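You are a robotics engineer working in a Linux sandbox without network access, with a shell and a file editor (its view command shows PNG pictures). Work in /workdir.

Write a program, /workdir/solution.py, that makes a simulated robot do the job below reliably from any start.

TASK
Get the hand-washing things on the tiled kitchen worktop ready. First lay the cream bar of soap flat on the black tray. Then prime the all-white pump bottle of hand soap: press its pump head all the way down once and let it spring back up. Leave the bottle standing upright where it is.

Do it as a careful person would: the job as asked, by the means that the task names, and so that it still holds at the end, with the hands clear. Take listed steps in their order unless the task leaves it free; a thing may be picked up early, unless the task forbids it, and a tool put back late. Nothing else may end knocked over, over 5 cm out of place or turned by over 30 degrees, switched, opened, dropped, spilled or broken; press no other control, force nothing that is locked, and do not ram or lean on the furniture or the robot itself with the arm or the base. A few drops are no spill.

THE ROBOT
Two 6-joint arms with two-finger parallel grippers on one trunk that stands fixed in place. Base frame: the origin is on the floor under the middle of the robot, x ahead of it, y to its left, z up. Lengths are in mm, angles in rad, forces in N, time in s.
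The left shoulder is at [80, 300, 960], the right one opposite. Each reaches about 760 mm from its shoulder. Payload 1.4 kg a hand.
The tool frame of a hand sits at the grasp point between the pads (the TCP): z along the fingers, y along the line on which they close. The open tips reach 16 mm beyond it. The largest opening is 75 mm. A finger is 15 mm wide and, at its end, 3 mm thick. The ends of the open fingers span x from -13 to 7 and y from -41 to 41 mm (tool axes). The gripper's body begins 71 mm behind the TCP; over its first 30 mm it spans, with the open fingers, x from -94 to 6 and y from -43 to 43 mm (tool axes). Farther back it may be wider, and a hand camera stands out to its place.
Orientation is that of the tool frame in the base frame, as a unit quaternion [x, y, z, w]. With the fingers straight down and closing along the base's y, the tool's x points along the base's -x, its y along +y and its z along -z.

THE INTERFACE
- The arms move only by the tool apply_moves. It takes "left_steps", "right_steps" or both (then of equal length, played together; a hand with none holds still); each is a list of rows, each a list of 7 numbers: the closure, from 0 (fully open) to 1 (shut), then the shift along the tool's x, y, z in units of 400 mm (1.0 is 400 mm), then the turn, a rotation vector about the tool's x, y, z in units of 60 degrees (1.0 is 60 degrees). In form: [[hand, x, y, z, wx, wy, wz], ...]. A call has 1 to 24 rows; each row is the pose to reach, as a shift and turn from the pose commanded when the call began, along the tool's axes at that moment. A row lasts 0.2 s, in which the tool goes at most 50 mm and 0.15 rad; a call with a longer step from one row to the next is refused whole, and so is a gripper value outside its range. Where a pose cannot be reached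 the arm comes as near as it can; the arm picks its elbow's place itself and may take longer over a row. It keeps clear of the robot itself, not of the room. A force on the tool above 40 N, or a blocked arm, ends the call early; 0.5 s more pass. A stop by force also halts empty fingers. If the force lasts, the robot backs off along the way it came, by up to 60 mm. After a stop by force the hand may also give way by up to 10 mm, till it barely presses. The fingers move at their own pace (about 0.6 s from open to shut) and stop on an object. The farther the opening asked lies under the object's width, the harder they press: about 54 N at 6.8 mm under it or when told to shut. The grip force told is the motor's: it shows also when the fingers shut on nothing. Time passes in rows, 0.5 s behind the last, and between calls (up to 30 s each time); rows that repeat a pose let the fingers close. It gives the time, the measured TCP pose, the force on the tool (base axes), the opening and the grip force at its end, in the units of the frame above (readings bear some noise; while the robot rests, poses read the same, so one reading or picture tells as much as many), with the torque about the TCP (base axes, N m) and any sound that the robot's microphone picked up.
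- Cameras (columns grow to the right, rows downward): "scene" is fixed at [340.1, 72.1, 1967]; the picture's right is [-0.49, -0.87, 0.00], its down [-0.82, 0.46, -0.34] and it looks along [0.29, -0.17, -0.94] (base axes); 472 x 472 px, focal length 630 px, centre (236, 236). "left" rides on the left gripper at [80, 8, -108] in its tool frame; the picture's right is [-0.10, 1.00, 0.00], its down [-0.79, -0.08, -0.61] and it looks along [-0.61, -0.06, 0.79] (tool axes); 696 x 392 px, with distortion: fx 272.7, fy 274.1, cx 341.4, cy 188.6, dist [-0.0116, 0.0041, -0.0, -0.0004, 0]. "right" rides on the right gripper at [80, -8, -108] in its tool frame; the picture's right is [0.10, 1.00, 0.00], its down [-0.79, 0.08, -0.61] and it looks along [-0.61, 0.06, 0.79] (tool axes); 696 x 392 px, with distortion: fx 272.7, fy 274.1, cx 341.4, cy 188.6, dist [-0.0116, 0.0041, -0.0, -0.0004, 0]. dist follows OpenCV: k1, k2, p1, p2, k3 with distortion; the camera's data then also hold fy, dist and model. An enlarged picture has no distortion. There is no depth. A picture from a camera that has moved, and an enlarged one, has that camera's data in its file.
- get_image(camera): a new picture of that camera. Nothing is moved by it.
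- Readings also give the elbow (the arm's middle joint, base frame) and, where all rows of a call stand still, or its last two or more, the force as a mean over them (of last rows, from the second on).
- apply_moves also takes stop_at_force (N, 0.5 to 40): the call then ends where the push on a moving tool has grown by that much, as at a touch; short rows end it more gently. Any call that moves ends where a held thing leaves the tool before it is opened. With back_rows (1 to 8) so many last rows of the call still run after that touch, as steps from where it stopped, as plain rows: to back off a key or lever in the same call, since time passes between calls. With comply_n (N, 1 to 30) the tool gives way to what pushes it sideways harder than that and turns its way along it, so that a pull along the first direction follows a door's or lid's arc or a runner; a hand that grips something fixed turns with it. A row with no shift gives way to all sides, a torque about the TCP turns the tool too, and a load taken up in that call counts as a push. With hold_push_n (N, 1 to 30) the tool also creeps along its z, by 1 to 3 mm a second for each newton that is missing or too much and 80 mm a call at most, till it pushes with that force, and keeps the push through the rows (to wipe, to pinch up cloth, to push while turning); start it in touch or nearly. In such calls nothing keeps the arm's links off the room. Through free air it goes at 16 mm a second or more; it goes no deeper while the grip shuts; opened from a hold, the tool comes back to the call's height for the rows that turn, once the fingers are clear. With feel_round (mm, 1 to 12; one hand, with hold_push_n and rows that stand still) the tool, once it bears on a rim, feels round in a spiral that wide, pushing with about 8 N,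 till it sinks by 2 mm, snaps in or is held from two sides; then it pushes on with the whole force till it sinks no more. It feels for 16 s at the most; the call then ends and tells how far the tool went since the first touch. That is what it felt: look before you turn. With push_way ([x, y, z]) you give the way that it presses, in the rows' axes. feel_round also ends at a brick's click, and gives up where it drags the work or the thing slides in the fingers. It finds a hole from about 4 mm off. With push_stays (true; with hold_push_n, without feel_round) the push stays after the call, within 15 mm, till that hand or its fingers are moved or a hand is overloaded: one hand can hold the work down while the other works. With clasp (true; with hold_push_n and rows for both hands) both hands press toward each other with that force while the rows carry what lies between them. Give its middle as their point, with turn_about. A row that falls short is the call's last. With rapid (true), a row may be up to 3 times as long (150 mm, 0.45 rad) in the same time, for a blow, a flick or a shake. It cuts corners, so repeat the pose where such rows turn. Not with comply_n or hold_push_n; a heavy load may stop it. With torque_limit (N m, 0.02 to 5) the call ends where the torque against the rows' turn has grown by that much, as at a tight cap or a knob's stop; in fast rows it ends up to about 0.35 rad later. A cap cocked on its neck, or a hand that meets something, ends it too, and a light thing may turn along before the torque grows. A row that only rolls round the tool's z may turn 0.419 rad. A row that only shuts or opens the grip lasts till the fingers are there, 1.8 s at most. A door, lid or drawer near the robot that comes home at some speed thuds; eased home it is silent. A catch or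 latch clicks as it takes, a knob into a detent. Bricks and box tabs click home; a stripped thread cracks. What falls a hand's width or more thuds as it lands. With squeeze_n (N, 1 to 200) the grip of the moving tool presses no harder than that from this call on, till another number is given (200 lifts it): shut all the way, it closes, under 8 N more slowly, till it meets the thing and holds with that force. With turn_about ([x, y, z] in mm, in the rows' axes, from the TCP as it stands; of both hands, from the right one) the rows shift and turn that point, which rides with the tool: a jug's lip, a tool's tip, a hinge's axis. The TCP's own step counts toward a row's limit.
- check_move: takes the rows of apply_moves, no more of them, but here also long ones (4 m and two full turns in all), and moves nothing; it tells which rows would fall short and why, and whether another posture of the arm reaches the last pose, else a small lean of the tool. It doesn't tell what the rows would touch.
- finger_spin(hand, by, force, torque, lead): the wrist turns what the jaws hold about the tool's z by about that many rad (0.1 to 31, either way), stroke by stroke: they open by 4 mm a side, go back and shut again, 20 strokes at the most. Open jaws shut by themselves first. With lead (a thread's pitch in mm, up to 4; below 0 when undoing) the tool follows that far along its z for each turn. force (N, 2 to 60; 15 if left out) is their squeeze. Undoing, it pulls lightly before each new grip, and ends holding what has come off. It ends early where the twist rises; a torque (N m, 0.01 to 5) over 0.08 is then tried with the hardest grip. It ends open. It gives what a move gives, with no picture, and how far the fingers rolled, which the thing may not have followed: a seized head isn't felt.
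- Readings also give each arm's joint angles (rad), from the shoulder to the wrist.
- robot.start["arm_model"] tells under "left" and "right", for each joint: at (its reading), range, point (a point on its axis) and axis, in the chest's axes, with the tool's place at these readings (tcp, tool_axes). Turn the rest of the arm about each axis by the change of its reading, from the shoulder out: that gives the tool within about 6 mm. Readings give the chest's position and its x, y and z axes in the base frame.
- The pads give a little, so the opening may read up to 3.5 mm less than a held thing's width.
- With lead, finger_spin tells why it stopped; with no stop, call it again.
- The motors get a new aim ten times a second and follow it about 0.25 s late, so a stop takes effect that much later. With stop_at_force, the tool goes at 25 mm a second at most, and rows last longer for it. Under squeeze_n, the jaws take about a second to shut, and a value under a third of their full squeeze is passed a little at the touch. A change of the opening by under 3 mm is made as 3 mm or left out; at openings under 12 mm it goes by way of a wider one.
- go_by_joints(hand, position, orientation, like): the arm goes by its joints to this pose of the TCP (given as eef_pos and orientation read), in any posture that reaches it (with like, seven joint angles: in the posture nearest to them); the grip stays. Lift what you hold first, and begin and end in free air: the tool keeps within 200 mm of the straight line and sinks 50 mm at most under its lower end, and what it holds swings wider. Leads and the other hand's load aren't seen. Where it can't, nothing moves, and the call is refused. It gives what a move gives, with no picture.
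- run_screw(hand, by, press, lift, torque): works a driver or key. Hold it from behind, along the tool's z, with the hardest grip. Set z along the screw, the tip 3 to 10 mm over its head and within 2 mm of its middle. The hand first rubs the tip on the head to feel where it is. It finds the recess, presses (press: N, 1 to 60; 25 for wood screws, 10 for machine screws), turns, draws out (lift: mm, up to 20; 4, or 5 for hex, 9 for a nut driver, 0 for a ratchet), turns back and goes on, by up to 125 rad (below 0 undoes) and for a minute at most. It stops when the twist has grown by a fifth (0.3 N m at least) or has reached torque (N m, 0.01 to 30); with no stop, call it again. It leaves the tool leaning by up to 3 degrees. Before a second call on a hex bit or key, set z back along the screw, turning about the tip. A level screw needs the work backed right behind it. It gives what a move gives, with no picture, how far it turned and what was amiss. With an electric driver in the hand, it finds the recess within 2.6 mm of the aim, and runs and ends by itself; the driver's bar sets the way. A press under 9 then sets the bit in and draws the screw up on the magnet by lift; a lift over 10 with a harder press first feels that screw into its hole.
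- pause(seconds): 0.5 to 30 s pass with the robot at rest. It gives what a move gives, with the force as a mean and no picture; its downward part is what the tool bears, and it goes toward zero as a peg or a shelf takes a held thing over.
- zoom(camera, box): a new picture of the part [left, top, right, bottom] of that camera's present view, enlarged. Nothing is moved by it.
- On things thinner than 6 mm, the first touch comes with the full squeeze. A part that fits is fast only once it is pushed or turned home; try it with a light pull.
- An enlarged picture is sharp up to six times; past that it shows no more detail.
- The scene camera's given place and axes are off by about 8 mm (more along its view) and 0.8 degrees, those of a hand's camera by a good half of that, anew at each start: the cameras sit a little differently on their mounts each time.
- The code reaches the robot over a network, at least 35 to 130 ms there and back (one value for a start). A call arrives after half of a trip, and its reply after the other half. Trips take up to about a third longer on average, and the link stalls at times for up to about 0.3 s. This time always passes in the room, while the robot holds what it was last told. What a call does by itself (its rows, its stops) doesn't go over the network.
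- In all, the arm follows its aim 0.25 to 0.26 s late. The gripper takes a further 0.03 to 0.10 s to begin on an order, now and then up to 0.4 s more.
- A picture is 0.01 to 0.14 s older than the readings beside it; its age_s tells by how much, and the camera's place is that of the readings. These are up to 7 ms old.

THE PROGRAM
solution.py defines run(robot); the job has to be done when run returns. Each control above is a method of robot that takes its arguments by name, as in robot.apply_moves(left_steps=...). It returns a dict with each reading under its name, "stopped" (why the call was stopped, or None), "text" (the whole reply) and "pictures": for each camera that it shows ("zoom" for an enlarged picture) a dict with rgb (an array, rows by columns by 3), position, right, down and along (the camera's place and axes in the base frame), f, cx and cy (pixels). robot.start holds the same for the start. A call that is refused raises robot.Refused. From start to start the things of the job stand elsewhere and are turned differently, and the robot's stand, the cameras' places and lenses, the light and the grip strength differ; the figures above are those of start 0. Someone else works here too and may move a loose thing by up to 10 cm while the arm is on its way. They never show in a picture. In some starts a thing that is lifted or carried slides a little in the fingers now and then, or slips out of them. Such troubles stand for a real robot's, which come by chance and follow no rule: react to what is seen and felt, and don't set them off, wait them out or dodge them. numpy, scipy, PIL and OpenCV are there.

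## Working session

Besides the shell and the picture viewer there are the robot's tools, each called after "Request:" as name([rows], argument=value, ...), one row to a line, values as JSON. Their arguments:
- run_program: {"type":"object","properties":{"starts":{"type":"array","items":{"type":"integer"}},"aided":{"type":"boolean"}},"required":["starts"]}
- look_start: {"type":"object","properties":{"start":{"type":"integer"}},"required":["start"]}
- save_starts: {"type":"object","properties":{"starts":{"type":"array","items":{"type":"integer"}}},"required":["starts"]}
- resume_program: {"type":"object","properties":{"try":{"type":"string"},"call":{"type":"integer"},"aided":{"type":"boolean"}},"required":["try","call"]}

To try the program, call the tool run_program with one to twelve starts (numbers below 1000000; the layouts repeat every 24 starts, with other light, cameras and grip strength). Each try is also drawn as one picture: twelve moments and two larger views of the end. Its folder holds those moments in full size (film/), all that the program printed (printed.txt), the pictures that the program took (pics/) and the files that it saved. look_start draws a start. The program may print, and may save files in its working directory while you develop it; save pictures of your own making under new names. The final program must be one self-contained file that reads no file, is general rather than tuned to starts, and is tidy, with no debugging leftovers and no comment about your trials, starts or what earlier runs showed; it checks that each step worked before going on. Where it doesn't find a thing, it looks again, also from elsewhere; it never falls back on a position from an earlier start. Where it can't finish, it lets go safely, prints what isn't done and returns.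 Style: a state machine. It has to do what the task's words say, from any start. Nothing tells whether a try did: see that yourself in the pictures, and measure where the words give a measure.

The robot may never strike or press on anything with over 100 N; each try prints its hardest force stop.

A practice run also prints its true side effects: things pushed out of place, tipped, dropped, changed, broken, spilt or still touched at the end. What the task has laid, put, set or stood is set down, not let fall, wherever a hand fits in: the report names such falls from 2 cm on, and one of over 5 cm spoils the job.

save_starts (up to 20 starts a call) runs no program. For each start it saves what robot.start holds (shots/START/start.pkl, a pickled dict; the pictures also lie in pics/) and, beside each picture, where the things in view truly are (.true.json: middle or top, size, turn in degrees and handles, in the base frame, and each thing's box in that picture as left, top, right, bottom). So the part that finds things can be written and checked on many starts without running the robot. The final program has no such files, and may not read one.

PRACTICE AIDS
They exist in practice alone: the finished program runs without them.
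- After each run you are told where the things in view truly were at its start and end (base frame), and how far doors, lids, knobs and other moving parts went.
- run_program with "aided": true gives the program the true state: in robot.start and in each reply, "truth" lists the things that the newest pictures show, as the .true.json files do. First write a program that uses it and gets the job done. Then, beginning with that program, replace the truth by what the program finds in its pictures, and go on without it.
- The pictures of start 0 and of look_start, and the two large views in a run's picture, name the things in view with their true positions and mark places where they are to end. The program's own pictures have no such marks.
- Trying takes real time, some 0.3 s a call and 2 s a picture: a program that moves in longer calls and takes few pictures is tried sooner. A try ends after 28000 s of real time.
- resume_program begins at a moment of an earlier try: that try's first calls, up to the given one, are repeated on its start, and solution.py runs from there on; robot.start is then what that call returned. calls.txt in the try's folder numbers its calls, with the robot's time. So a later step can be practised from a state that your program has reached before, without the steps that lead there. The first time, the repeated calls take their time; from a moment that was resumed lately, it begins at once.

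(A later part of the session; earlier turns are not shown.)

```bash
cd /workdir && cat solution.py; echo ------; ls tools runs; for f in lg cal fric plantest lay data mont; do echo "=== $f"; cat tools/$f.py; done
```

```text
import sys
sys.path.insert(0,'/workdir')
import dev,pickle
from main import *
def exp(robot):
    J=Job(robot); a=J.arms[0]; K=a.kinematics
    rows = [[0, 0, 0, -rise / 400, 0, 0, 0] for rise in (20, 40, 60, 80)]
    robot.apply_moves(left_steps=rows, right_steps=rows); a.go_home(); out=[]
    for z,tilt in ((1075,84),(1000,50)):
        a.move(np.array([620,300,z,0,tilt*DEG,0]))
        for bend in (0.6,0.45,0.38,0.32,0.27,0.22,0.17,0.12):
            def q_at(zz):
                r=np.arange(600,860,.1); P=np.c_[r,0*r+300,0*r+zz,0*r,0*r+tilt*DEG,0*r]; q=a.joints(P)
                return q[np.abs(q[:,2]-K.STRAIGHT-bend).argmin()]
            o=[]
            for dz in (0,0,20,20,0,0):
                q=q_at(z+dz)
                try: a.follow(np.linspace(a.aim,q,5),10); s=''
                except Trouble: s='!'
                e=K.forward(a.q)[0]-K.forward(q)[0]; o.append('%3.0f,%3.0f e%4.1f%s'%(e[0],e[2],(a.q-q)[2]/DEG,s))
            dev.say(tilt,bend,' | '.join(o))
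        try: a.move(np.array([560,300,z,0,tilt*DEG,0]))
        except Trouble as e: dev.say(e)
        dev.say('back',K.forward(a.q)[0]-K.forward(a.aim)[0]); a.go_home()
def run(robot):
    dev.run(robot,exp)
------
runs:
003_start0
004_start0
005_start0
006_start0
007_start0
007_start17
007_start22
008_start0
009_start0
010_start0
011_start0
012_start0
013_start0
013_start1
013_start10
013_start11
013_start2
013_start3
013_start4
013_start5
013_start6
013_start7
013_start8
013_start9
014_start12
014_start13
014_start14
014_start15
014_start16
014_start17
014_start18
014_start19
014_start20
014_start21
014_start22
014_start23
015_start0
015_start2
016_start0
017_start0
017_start3

tools:
cal.py
data.py
ffit.py
fitjoint.py
fric.py
ftest.py
lay.py
layouts.pkl
lg.py
mont.py
plantest.py
puttest.py
regtest.py
vtest.py
=== lg
import sys,pickle,glob; sys.path[:0]=['/workdir','/workdir/tools']
from main import *; from mont import *
np.set_printoptions(precision=1,suppress=True,linewidth=220)
P6=np.array([1,1,1,1/DEG,1/DEG,1/DEG])
def log(run): return pickle.load(open(f'/workdir/runs/{run}/log.pkl','rb'))
def calls(L): return [None]+[e for e in L if e[0]=='call']
def tru(r,n):
    for t in r.get('truth') or []:
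        if t['name']==n: return np.r_[t['centre'],t.get('yaw',0),t.get('tilt',0)]
def rgb(C,n): return list(C[n][3]['pictures'].values())[0]['rgb']
=== cal
from lg import *
class Rb: pass
L=log(sys.argv[1]); r=Rb(); r.start=L[0][1] if L[0][0]=='start' else None
C=calls(L)
arms={h:Arm(r,h) for h in('left','right')}
for h,a in arms.items():
    v=[View(c[3]['pictures'][h]) for c in C[1:] if h in c[3].get('pictures',{})][0].moved(a.first_view.p,a.first_view.R)
    o,m=finger_offset([a.first_view,v]); a.camera_place=a.first_view.p-o; print(h,'finger',o,round(m,2))
for e in L:
    if e[0]=='look' and e[3]:
        a=arms[e[1]]; a.q=e[2]; R=e[5]@a.first_view.R.T; a.calibration.learn(a.q,e[4]-R@a.camera_place,R)
        o=a.calibration.offsets(a.q); print(e[6],e[1],'q',a.q/DEG,'d',o[:6]/DEG,o[6:])
    if e[0]=='pic' and e[5]>100 and e[5]<135:
        a=arms[e[1]]; a.q=e[2]; o=a.calibration.offsets(a.q); print('pic',e[5],a.q/DEG,o[:6]/DEG,o[6:],e[6]*P6)
=== fric
from lg import *
def plot(D,name):
    # D: list of (x,y,color) arrays per panel
    ims=[]
    for title,x,y,c,xr,yr in D:
        im=np.full((300,440,3),255,np.uint8)
        for v in range(-int(yr),int(yr)+1): yy=int(150-v/yr*145); cv2.line(im,(0,yy),(440,yy),(225,225,225) if v else (0,0,0))
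        xx=int((0-xr[0])/(xr[1]-xr[0])*440); cv2.line(im,(xx,0),(xx,300),(0,0,0))
        for a,b,k in zip(x,y,c): cv2.circle(im,(int((np.clip(a,*xr)-xr[0])/(xr[1]-xr[0])*438),int(150-b/yr*145)),2,[(255,0,0),(0,0,255),(0,160,0),(200,0,200),(0,170,170),(200,150,0)][int(k)%6],-1)
        cv2.putText(im,title,(5,15),0,.5,(0,0,0)); ims.append(im)
    save(name,mont(ims,3))
if __name__=='__main__':
    R=[]
    for k,run in enumerate(sys.argv[1:]):
        for e in log(run):
            if e[0]=='send' and not e[6] and e[4][-1][2]>0.55: R.append(np.r_[e[5]-e[2],e[5]-e[4][-1],2*k+(e[1]=='left')])
    R=np.array(R)
    plot([(f'j{j} err vs move (deg)',R[:,j]/DEG,R[:,6+j]/DEG,R[:,12],(-6,6),4) for j in range(6)],'/workdir/view/a.png')
=== plantest
import sys,time,pickle; sys.path[:0]=['/workdir','/workdir/tools']
from main import *; from data import *; from mont import *
np.set_printoptions(precision=0,suppress=True,linewidth=200)
LAY=pickle.load(open('/workdir/tools/layouts.pkl','rb'))
class Rb: pass
D=np.array([1,1,1/DEG]); P6=np.array([1,1,1,1/DEG,1/DEG,1/DEG])
def setup(s):
    d=load(s); r=Rb(); r.start=d['start']; arms=[Arm(r,h) for h in('left','right')]
    tiles=Tiles([View(m) for m in d['maps']]); v=View(d['scene']); tray=fit_tray(v,tray_places(v)[0][1])[0]
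    e=np.r_[tray[:2]-LAY[s]['tray'][:2],0]
    class T:
        def room(self,p): return tiles.room(p[...,:2]+e[:2])
    return arms,T(),Layout(LAY[s]['tray'],LAY[s]['bottle'],LAY[s]['soap'])
if __name__=='__main__':
  for s in map(int,sys.argv[1:]) if sys.argv[1:] else range(24):
    arms,tiles,L=setup(s); t=time.time(); out=f'{s}: '
    for it in range(9):
        try: H=Handiness(arms,L,tiles)
        except Trouble as e: out+=str(e); break
        if it==0: out+='placers '+''.join(a.hand[0] for a in H.placers)+' room %.0f '%H.room(L.soap)
        G=[(c,a,h,p) for a in arms for h in HOLDS for p,c in [plan_grasp(a,L,h)] if p is not None]
        F=sorted([(c+c2,c,a.hand,h,pp,pl) for c,a,h,p in G if a in H.placers for pp,pl,c2 in [plan_put_on_tray(a,L,h)] if pp is not None],key=lambda x:x[0])
        if F:
            c,c1,hand,h,pp,pl=F[0]; out+=f'| {hand[0]} tray {c1:.1f}+{c-c1:.1f} t{h.tilt/DEG:.0f}->{pp[4]/DEG:.0f} z{pp[2]:.0f}'; break
        if G:
            c,a,h,p=min(G,key=lambda x:x[0]); pp,pl,c2=plan_put_on_tiles(a,L,h,H)
            if pp is not None: out+=f'| {a.hand[0]} relay {c:.1f}+{c2:.1f} {pl*D}'; L.soap=pl; continue
        f,l,c,a=min([(*plan_push(a,L,H),a) for a in arms],key=lambda x:x[2])
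        if f is None: out+='| no push'; break
        n=np.linalg.norm((l-f)[:2]); w=(l-f)[None,:2]/n; ce,ra=footprint(f[None]); h0=H(L.soap,arms)
        L.soap=slide(L.soap,ce,ra,w,0.4,int(round(n/PUSH_STEP)))[0,-1]
        out+=f'| {a.hand[0]} push t{f[4]/DEG:.0f} {n:.0f}mm {h0:.0f}->{H(L.soap,arms):.0f} '
    print(out,'%.1fs'%(time.time()-t))
  print(H.reach)
=== lay
import sys; sys.path[:0]=['/workdir','/workdir/tools']
from data import *
import pickle
out=[]
for s in range(24):
    d=load(s);T=d['T'];so=T['bar of soap'];tr=T['lacquer tray'];b=T.get('hand soap bottle',dict(centre=T['hand soap pump']['handles'][0],yaw=0));p=T['hand soap pump']
    out.append(dict(soap=np.r_[so['centre'][:2],np.radians(so['yaw'])],tray=np.r_[tr['centre'][:2],np.radians(tr['yaw'])],bottle=np.r_[b['centre'][:2],np.radians(b['yaw'])],spout=np.array(p['centre'][:2])-p['handles'][0][:2]))
    c=np.array(so['centre'][:2]);txt=''
    for sy in(300,-300):
        v=c-[60,sy];txt+=' r%3d mis%4d'%(np.hypot(*v),(so['yaw']-np.degrees(np.arctan2(v[1],v[0]))+90)%180-90)
    print(s,'soap %d %d %d'%(*c,so['yaw']),txt,'| tray %d %d %d'%(*tr['centre'][:2],tr['yaw']),'| b %d %d'%tuple(b['centre'][:2]))
pickle.dump(out,open('/workdir/tools/layouts.pkl','wb'))
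=== data
import pickle,glob,numpy as np
def load(s):
    d=glob.glob(f'/workdir/runs/01[34]_start{s}')[0]
    L=pickle.load(open(d+'/log.pkl','rb'))
    Z=[r['pictures']['zoom'] for t,r in L if t=='zoom']; I=[r['pictures'] for t,r in L if t=='img']
    T={t['name']:t for t in L[0][1]['truth']} if isinstance(L[0][1]['truth'],list) else None
    return dict(start=L[0][1],scene=I[0]['scene'],left=I[1]['left'],right=I[2]['right'],maps=Z[:6],soap=Z[6],bottle=Z[7],T=T,L=L)
=== mont
import pickle,sys,numpy as np,cv2
def mont(ims,cols,labels=None):
    h=max(i.shape[0] for i in ims); w=max(i.shape[1] for i in ims)
    rows=(len(ims)+cols-1)//cols
    M=np.zeros((rows*h,cols*w,3),np.uint8)
    for k,i in enumerate(ims):
        i=np.ascontiguousarray(i).copy()
        if labels: cv2.putText(i,str(labels[k]),(4,18),0,0.6,(255,0,255),2)
        M[k//cols*h:k//cols*h+i.shape[0],k%cols*w:k%cols*w+i.shape[1]]=i
    return M
def save(n,rgb): cv2.imwrite(n,cv2.cvtColor(rgb,cv2.COLOR_RGB2BGR))
```

```bash
cd /workdir && cat runs/015*/trace.txt | head -120; ls runs/015*; cat runs/015*/printed.txt | head
```

```text
> prepare 0  
> survey 7  
   soap [647.7  89.9 124.3] tray [ 723.5 -185.5   87.1] bottle [ 729.1 -137.1   -5.6] | true [654.  75. 892. -56.   0.] [ 729. -204.  889.   86.    0.] [ 732. -154.  957.   -3.    0.] 9s
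> choose 16  
> pick 16 left Hold(tilt=0.8028514559173916, along=-8, cost=2, height=5.0) [572.8  56.6 885.   25.2  46.    0. ] [580.   60.   25.2]
   look 18 left True pose [581.4 128.8 950.9 -14.9  33.1   3.8] moved [-4.3 18.4 -6.9  4.5 -2.7  3.9] 1.3s
   grip 19 left 0 74.9
   settle 21 [-1.  -0.6  5.5] -> [-0.4 -0.3 -0.3  0.2 -0.  -0.1] 1
   look 22 left True pose [621.  123.7 919.  -55.8  45.6  -0. ] moved [-1.6 -2.3 -0.4 -0.3 -0.4  0. ] 1.2s
   settle 25 [0.1 1.1 5.1] -> [ 0.8  0.8 -0.8  0.5 -0.   0.1] 2
   grip 26 left 1 47.5
> carry 26 left 
   settle 29 [-3.6  0.9  0.3] -> [ 0.4  0.4 -0.2  0.1 -0.1 -0. ] 2
   settle 34 [-2.1  0.2 -1.1] -> [ 0.2 -0.2 -1.3 -0.1  0.1 -0.3] 3
   look 35 left True pose [572.8  57.9 909.8  24.9  45.9  -0.6] moved [-0.2  1.5 -1.9 -0.2 -0.2 -0.3] 1.2s
> put 35 left 
   settle 37 [-2.3  0.9  0.4] -> [-0.4 -0.1  0.8 -0.4 -0.3 -0.5] 1
   grip 39 left 0.21 59.4
> survey 42  
   soap [582.   61.7  24.2] tray [ 723.4 -185.4   87.2] bottle [ 729.1 -137.1   -5.5] | true [587.  47. 892.  23.   0.] [ 729. -204.  889.   86.    0.] [ 732. -154.  957.   -3.    0.] 4s
> choose 46  
> pick 46 right Hold(tilt=0.7330382858376184, along=-4, cost=0.5, height=5.0) [ 685.5 -265.1  890.     3.2   42.     0. ] [ 689.5 -264.9    3.2]
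   look 48 right True pose [536.8   2.9 977.4  30.8  41.6   2.9] moved [-10.5  24.3  12.9   1.3   5.3   2.9] 1.2s
   grip 49 right 0 74.9
   settle 51 [-1.4 -1.2  3.7] -> [1.6 1.1 0.9 0.1 0.7 0.2] 1
   look 52 right True pose [549.9  43.5 922.5  30.1  42.6   0.1] moved [-1.  -0.8 -0.6 -0.2 -0.  -0.1] 1.0s
  TROUBLE the soap is out of reach
> recover 52 right 
   grip 53 right 0 74.9
> survey 56  
   soap [581.9  61.6  24.3] tray [ 723.4 -185.5   87.1] bottle [ 729.1 -137.1   -5.6] | true [587.  47. 892.  23.   0.] [ 729. -204.  889.   86.    0.] [ 732. -154.  957.   -3.    0.] 4s
> choose 60  
> pick 60 right Hold(tilt=0.8028514559173916, along=-8, cost=2, height=5.0) [ 685.3 -272.9  890.    12.6   46.     0. ] [ 693.1 -271.1   12.6]
   grip 61 right 0 74.9
   settle 63 [-0.4 -1.7  4.1] -> [ 0.   0.2  2.2  0.2  0.2 -0. ] 1
   look 64 right True pose [542.8  44.  922.1  24.4  46.2  -0. ] moved [ 0.9  0.3  0.1 -0.1  0.1 -0. ] 1.0s
   settle 70 [-3.9 -1.   3.7] -> [ 0.1  0.3 -0.6  0.1 -0.1  0.1] 5
   grip 71 right 1 47.2
> carry 71 right 
   settle 74 [ -3.   -3.  -16.8] -> [-0.6  0.3  2.7  0.2  0.1  0.2] 2
   settle 81 [-2.6  1.1  1.1] -> [-0.6 -0.3 -2.9  0.1 -0.5  0.2] 5
   look 82 right True pose [ 673.7 -270.2  910.2   13.3   45.6    0.4] moved [-11.    3.    0.1   0.6   0.    0.3] 1.4s
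> put 82 right 
   settle 88 [-4.8  1.  -0.2] -> [ 1.  -0.3  2.8 -0.2  0.6 -0.2] 5
   grip 90 right 0.21 59.4
> survey 93  
   soap [ 697.  -272.9    8.4] tray [ 750.4 -194.6   85.8] bottle [ 757.4 -146.2   -5.5] | true [ 700. -292.  897.    8.    0.] [ 756. -214.  889.   85.    0.] [ 760. -163.  957.   -5.    0.] 10s
> press 102  
   grip 103 right 1 0.0
   settle 108 [-2.9 -6.2 -2.3] -> [-0.1  1.3 -2.   0.1  0.  -0.2] 4
   settle 111 [-2.7  0.1  3.3] -> [ 0.2 -0.   1.4 -0.  -0.2  0. ] 1
   STOP 114 stopped in row 4 (right hand): the arm was blocked; the commanded pose is now the measured one
  TROUBLE the right arm stopped in row 4 (right hand): the arm was blocked; the commanded pose is now the measured one
> recover 114 right 
   grip 115 right 0 74.9
> survey 118  
   soap [ 697.  -272.9    8.5] tray [ 750.4 -194.6   85.8] bottle [ 757.4 -146.1   83.4] | true [ 700. -292.  897.    8.    0.] [ 756. -214.  889.   85.    0.] [ 760. -163.  957.   -5.    0.] 5s
> press 122  
   grip 123 right 1 0.0
   settle 127 [-2.1 -4.8 -1.3] -> [ 0.5  0.5  2.8  0.1  0.4 -0. ] 3
   settle 131 [-0.6  0.3  4.8] -> [ 0.4 -0.5 -1.  -0.3 -0.3  0. ] 2
   STOP 134 stopped in row 4 (right hand): the arm was blocked; the commanded pose is now the measured one
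  TROUBLE the right arm stopped in row 4 (right hand): the arm was blocked; the commanded pose is now the measured one
> recover 134 right 
   grip 135 right 0 74.9
   STOP 137 stopped in row 21 (right hand): the arm was blocked; the commanded pose is now the measured one
  TROUBLE the right arm stopped in row 21 (right hand): the arm was blocked; the commanded pose is now the measured one
> recover 137 right 
   grip 138 right 0 74.9
> survey 141  
   soap [ 697.1 -272.9    8.5] tray [ 750.4 -194.6   85.8] bottle [ 757.4 -146.2   -6.6] | true [ 700. -292.  897.    8.    0.] [ 756. -214.  889.   85.    0.] [ 760. -163.  957.   -5.    0.] 5s
> press 145  
   grip 146 right 1 0.0
   settle 148 [-3.8 -4.7 -2. ] -> [ 0.8  2.2  1.   0.3  0.2 -0.1] 1
   settle 151 [-2.1 -1.2  5.9] -> [-0.2 -0.7 -1.  -0.1  0.  -0.1] 1
   STOP 154 stopped in row 4 (right hand): the arm was blocked; the commanded pose is now the measured one
  TROUBLE the right arm stopped in row 4 (right hand): the arm was blocked; the commanded pose is now the measured one
> recover 154 right 
   grip 155 right 0 74.9
   STOP 157 stopped in row 20 (right hand): the arm was blocked; the commanded pose is now the measured one
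  TROUBLE the right arm stopped in row 20 (right hand): the arm was blocked; the commanded pose is now the measured one
> recover 157 right 
   grip 158 right 0 74.9
> survey 161  
   soap [ 697.1 -272.8    8.4] tray [ 750.4 -194.7   85.9] bottle [ 757.5 -146.2   -5.5] | true [ 700. -292.  897.    8.    0.] [ 756. -214.  889.   85.    0.] [ 760. -163.  957.   -5.    0.] 5s
> press 165  
   grip 166 right 1 0.0
   settle 168 [-1.9 -0.6  6.4] -> [-0.2 -0.8  2.5 -0.3  0.3  0.1] 1
   settle 171 [-2.  -1.2  6.8] -> [ 0.1  0.2  0.2  0.1 -0.2  0.2] 1
   STOP 173 stopped in row 6 (right hand): the arm was blocked; the commanded pose is now the measured one
  TROUBLE the right arm stopped in row 6 (right hand): the arm was blocked; the commanded pose is now the measured one
> recover 173 right 
   STOP 174 stopped in row 5 (right hand): the arm was blocked; the commanded pose is now the measured one
   grip 174 right 0 74.6
   STOP 176 stopped in row 20 (right hand): the arm was blocked; the commanded pose is now the measured one
  TROUBLE the right arm stopped in row 20 (right hand): the arm was blocked; the commanded pose is now the measured one
> recover 176 right 
   grip 177 right 0 74.6
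> survey 180  
   soap [ 697.  -272.9    8.5] tray [ 750.4 -194.6   85.8] bottle [ 757.4 -146.2   -6.8] | true [ 700. -292.  897.    8.    0.] [ 756. -214.  889.   85.    0.] [ 760. -163.  957.   -5.    0.] 5s
> press 184  
   grip 185 right 1 0.0
   settle 188 [-3.4 -2.  -0.5] -> [ 0.7  0.6  1.3  0.1  0.4 -0. ] 2
   settle 191 [-2.  -0.5  3.8] -> [0.3 0.1 0.5 0.1 0.1 0. ] 1
   STOP 194 stopped in row 5 (right hand): the arm was blocked; the commanded pose is now the measured one
  TROUBLE the right arm stopped in row 5 (right hand): the arm was blocked; the commanded pose is now the measured one
> recover 194 right 
   STOP 195 stopped in row 5 (right hand): the arm was blocked; the commanded pose is now the measured one
   grip 195 right 0 74.9
> survey 198  
   soap [ 697.  -273.     8.4] tray [ 750.5 -194.6   85.9] bottle [ 757.5 -146.2   -5.5] | true [ 700. -292.  897.    8.    0.] [ 756. -214.  889.   85.    0.] [ 760. -163.  957.   -5.    0.] 5s
> press 202  
   grip 203 right 1 0.0
   settle 204 [-1.6 -2.2 -0.5] -> [-1.6 -2.2 -0.5 -0.4 -0.8  0.3] 0
   settle 207 [-1.4 -2.7  5.4] -> [-0.8  0.2 -0.7  0.2 -0.2 -0.1] 1
   STOP 210 stopped in row 5 (right hand): the arm was blocked; the commanded pose is now the measured one
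  TROUBLE the right arm stopped in row 5 (right hand): the arm was blocked; the commanded pose is now the measured one
> prepare 0  
> survey 7  
   soap [623.3  70.1  46.2] tray [ 631.5 -273.7  103. ] bottle [ 643.4 -321.1   14.9] | true [ 627.   86.  892. -134.    0.] [ 636. -260.  890.  -77.    0.] [ 647. -309.  957. -167.    0.] 9s
runs/015_start0:
calls.txt
film
film.png
log.pkl
pics
printed.txt
solution.py
trace.txt

runs/015_start2:
calls.txt
film
film.png
log.pkl
pics
printed.txt
solution.py
trace.txt
pick: the soap is out of reach
press: the right arm stopped in row 4 (right hand): the arm was blocked; the commanded pose is now the measured one
press: the right arm stopped in row 4 (right hand): the arm was blocked; the commanded pose is now the measured one
recover: the right arm stopped in row 21 (right hand): the arm was blocked; the commanded pose is now the measured one
press: the right arm stopped in row 4 (right hand): the arm was blocked; the commanded pose is now the measured one
recover: the right arm stopped in row 20 (right hand): the arm was blocked; the commanded pose is now the measured one
press: the right arm stopped in row 6 (right hand): the arm was blocked; the commanded pose is now the measured one
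recover: the right arm stopped in row 20 (right hand): the arm was blocked; the commanded pose is now the measured one
press: the right arm stopped in row 5 (right hand): the arm was blocked; the commanded pose is now the measured one
press: the right arm stopped in row 5 (right hand): the arm was blocked; the commanded pose is now the measured one
```

```bash
cd /workdir && for r in 008_start0 009_start0 010_start0 011_start0 012_start0 016_start0; do echo "=== $r"; ls runs/$r | tr '\n' ' '; echo; wc runs/$r/printed.txt runs/$r/solution.py; done; cat runs/012_start0/solution.py; cut -c1-220 runs/012_start0/printed.txt | head -60; cat xp.py
```

```text
=== 008_start0
calls.txt film film.png log.pkl pics printed.txt solution.py trace.txt 
   0    0    0 runs/008_start0/printed.txt
  20   66 1176 runs/008_start0/solution.py
  20   66 1176 total
=== 009_start0
calls.txt film film.png log.pkl pics printed.txt solution.py trace.txt 
  0   0   0 runs/009_start0/printed.txt
 16  29 729 runs/009_start0/solution.py
 16  29 729 total
=== 010_start0
calls.txt film film.png log.pkl pics printed.txt solution.py trace.txt 
   0    0    0 runs/010_start0/printed.txt
  25   52 1288 runs/010_start0/solution.py
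  25   52 1288 total
=== 011_start0
calls.txt film film.png log.pkl pics printed.txt solution.py trace.txt 
   0    0    0 runs/011_start0/printed.txt
  29   54 1523 runs/011_start0/solution.py
  29   54 1523 total
=== 012_start0
calls.txt film film.png log.pkl pics printed.txt solution.py trace.txt 
   0    0    0 runs/012_start0/printed.txt
  30   92 1724 runs/012_start0/solution.py
  30   92 1724 total
=== 016_start0
calls.txt film film.png log.pkl out.pkl pics printed.txt solution.py 
  0   0   0 runs/016_start0/printed.txt
 16  60 701 runs/016_start0/solution.py
 16  60 701 total
import sys
sys.path.insert(0,'/workdir')
from xp import *
def run(robot):
    x=X(robot); h='right'
    x.shift(h,[0,0,100],cl=1)
    def rep(r):
        say(extra(r)); x.img(h); say('   pump',truth(x.last,'hand soap pump')['now'],truth(x.last,'hand soap bottle'))
    for t,off in((82,[20,-15,-24]),(66,[13,-16,-19])):
        pump=np.array([727.8,-136.7,1057])+off
        az=azim(h,pump); R=pose(az,t); u=np.array([np.cos(np.radians(az)),np.sin(np.radians(az)),0])
        b=0 if t>70 else 12
        x.go(h,pump-u*150+[0,0,50],R)
        x.move(h,pump-u*b+[0,0,30],R,step=15,hold=2)
        x.move(h,pump-u*b+[0,0,3],R,step=5,hold=2); x.img(h)
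        F=[3,6,9,12,15,18]+list(range(19,37))
        rows=pressrows(x,h,F,drop=np.minimum(13,np.array(F)))
        r=x.up('A',robot.apply_moves(right_steps=rows),h); rep(r)
        for f,w in zip(F,rows): say(f,np.linalg.norm(w[1:4])*400,np.linalg.norm(w[4:])*np.pi/3) if f>20 else 0
        x.shift(h,[0,0,40]); x.shift(h,-u*120)
    x.go(h,[400,-300,1000],pose(0,30))
    h='left'; x.shift(h,[0,0,100],cl=1)
    for F in(3.5,8,14):
        x.img('scene'); c=np.array(truth(x.last,'bar of soap')['centre'])+[-9,7,16]
        az=azim(h,c); R=pose(az,47); tip=np.array([4,0,16.]); u=np.array([np.cos(np.radians(az)),np.sin(np.radians(az)),0])
        x.go(h,c+[0,0,50]-R@tip,R); x.move(h,c+[0,0,25]-R@tip,R,hold=2); x.move(h,c+[0,0,7]-R@tip,R,step=5,hold=2); x.img(h)
        it=[(u*0,F*k/5) for k in range(1,6)]+[(-u*k*3.,F) for k in range(1,13)]+[(-u*36,F*k/5) for k in (5,4,3,2,1,0)]
        x.up('B',robot.apply_moves(left_steps=pathrows(x,h,it)),h); x.img(h); say(F,truth(x.last,'bar of soap'))
        x.shift(h,[0,0,60]); x.go(h,[450,250,1000],pose(0,30))
    x.save()
import pickle,numpy as np
from kin import *
np.set_printoptions(precision=2,suppress=True,linewidth=200)
class X:
    def __init__(s,robot):
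        s.r=robot; s.last=dict(robot.start); s.LOG=[('start',robot.start)]
        s.K={h:Kin(robot.start,h) for h in('left','right')}; s.cl={'left':0,'right':0}
    def up(s,tag,r,h=None):
        s.LOG.append((tag,r)); s.last.update({k:v for k,v in r.items() if k!='pictures'})
        if h: say(tag,r['stopped'],r['clock'],r[h+'_eef_pos'],'tilt %.1f'%np.degrees(np.arccos(-s.pose(h)[1][2,2])),'F',r[h+'_force'],r.get(h+'_mean force',''),'op',r[h+'_opening'],[k+str(r[k]) for k in r if 'reach' in k or 'sound' in k])
        return r
    def pose(s,h): return np.array(s.last[h+'_eef_pos']),Rot.from_quat(s.last[h+'_orientation']).as_matrix()
    def go(s,h,p,R):
        return s.up('go',s.r.go_by_joints(hand=h,position=list(map(float,p)),orientation=Rot.from_matrix(R).as_quat().tolist()),h)
    def move(s,h,p,R=None,step=30,cl=None,hold=0,**kw):
        p0,R0=s.pose(h); R=R0 if R is None else R
        if cl is not None: s.cl[h]=cl
        d=R0.T@(np.array(p)-p0); w=Rot.from_matrix(R0.T@R).as_rotvec()
        n=int(max(1,np.ceil(np.linalg.norm(d)/step),np.ceil(np.linalg.norm(w)/0.12)))
        rows=[[s.cl[h],*(d*k/n/400),*(w*k/n/(np.pi/3))] for k in list(range(1,n+1))+[n]*hold]
        return s.up('move',s.r.apply_moves(**{h+'_steps':[[float(v) for v in r] for r in rows]},**kw),h)
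    def shift(s,h,d,**kw): return s.move(h,s.pose(h)[0]+d,**kw)
    def img(s,c): return s.up('img',s.r.get_image(camera=c))['pictures'][c]
    def zoom(s,c,box): return s.up('zoom',s.r.zoom(camera=c,box=[float(b) for b in box]))['pictures']['zoom']
    def zoomat(s,p,half):
        c=s.r.start['pictures']['scene']; u=proj(c,p); hw=half*c['f']/((np.array(p)-c['position'])@c['along'])
        u=np.clip(u,hw,472-hw)
        return s.zoom('scene',[u[0]-hw,u[1]-hw,u[0]+hw,u[1]+hw])
    def save(s): pickle.dump(s.LOG,open('log.pkl','wb'))
def proj(c,p):
    d=np.asarray(p,float)-c['position']; z=d@c['along']
    return np.stack([c['cx']+c['f']*(d@c['right'])/z,c['cy']+c.get('fy',c['f'])*(d@c['down'])/z],-1)
def truth(r,name):
    t=r.get('truth')
    if isinstance(t,dict):
        t=[x for v in t.values() for x in (v if isinstance(v,list) else v.get('things',[]) if isinstance(v,dict) else [])]
    for x in t or []:
        if x['name']==name: return x
def azim(h,p): return np.degrees(np.arctan2(p[1]-(300 if h=='left' else -300),p[0]-60))
def say(*a):
    with open('trace.txt','a') as f: print(*a,file=f)
KP=np.array([80,80,80,10,10,10.])*1000
def pressrows(x,h,forces,pt=(4,0,12.),cl=1,drop=None):
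    K=x.K[h]; q=np.array(x.last[h+'_joint angles'])[J]; p0,R0,P,A=K.chain(q)
    c=p0+R0@pt; Jv=np.cross(A,c-P); rows=[]
    for i,F in enumerate(forces):
        d=0 if drop is None else drop[i]
        qq=K.ik(p0-[0,0,d],R0,q)[0] if d else q
        p,R=K.fk(qq+Jv@[0,0,-F]/KP)
        rows.append([cl,*map(float,R0.T@(p-p0)/400),*map(float,Rot.from_matrix(R0.T@R).as_rotvec()/(np.pi/3))])
    return rows
def extra(r): return [l for l in r['text'].split('\n') if not l.startswith(('left_','right_','chest','clock','stops')) and 'allow a turn' not in l]
def pathrows(x,h,items,pt=(4,0,14.),cl=1):
    """items: (shift, force down)"""
    K=x.K[h]; q=np.array(x.last[h+'_joint angles'])[J]; p0,R0=K.fk(q); rows=[]
    for d,F in items:
        q=K.ik(p0+d,R0,q)[0]; p,R,P,A=K.chain(q); Jv=np.cross(A,p+R@pt-P)
        p,R=K.fk(q+Jv@[0,0,-F]/KP)
        rows.append([cl,*map(float,R0.T@(p-p0)/400),*map(float,Rot.from_matrix(R0.T@R).as_rotvec()/(np.pi/3))])
    return rows
```

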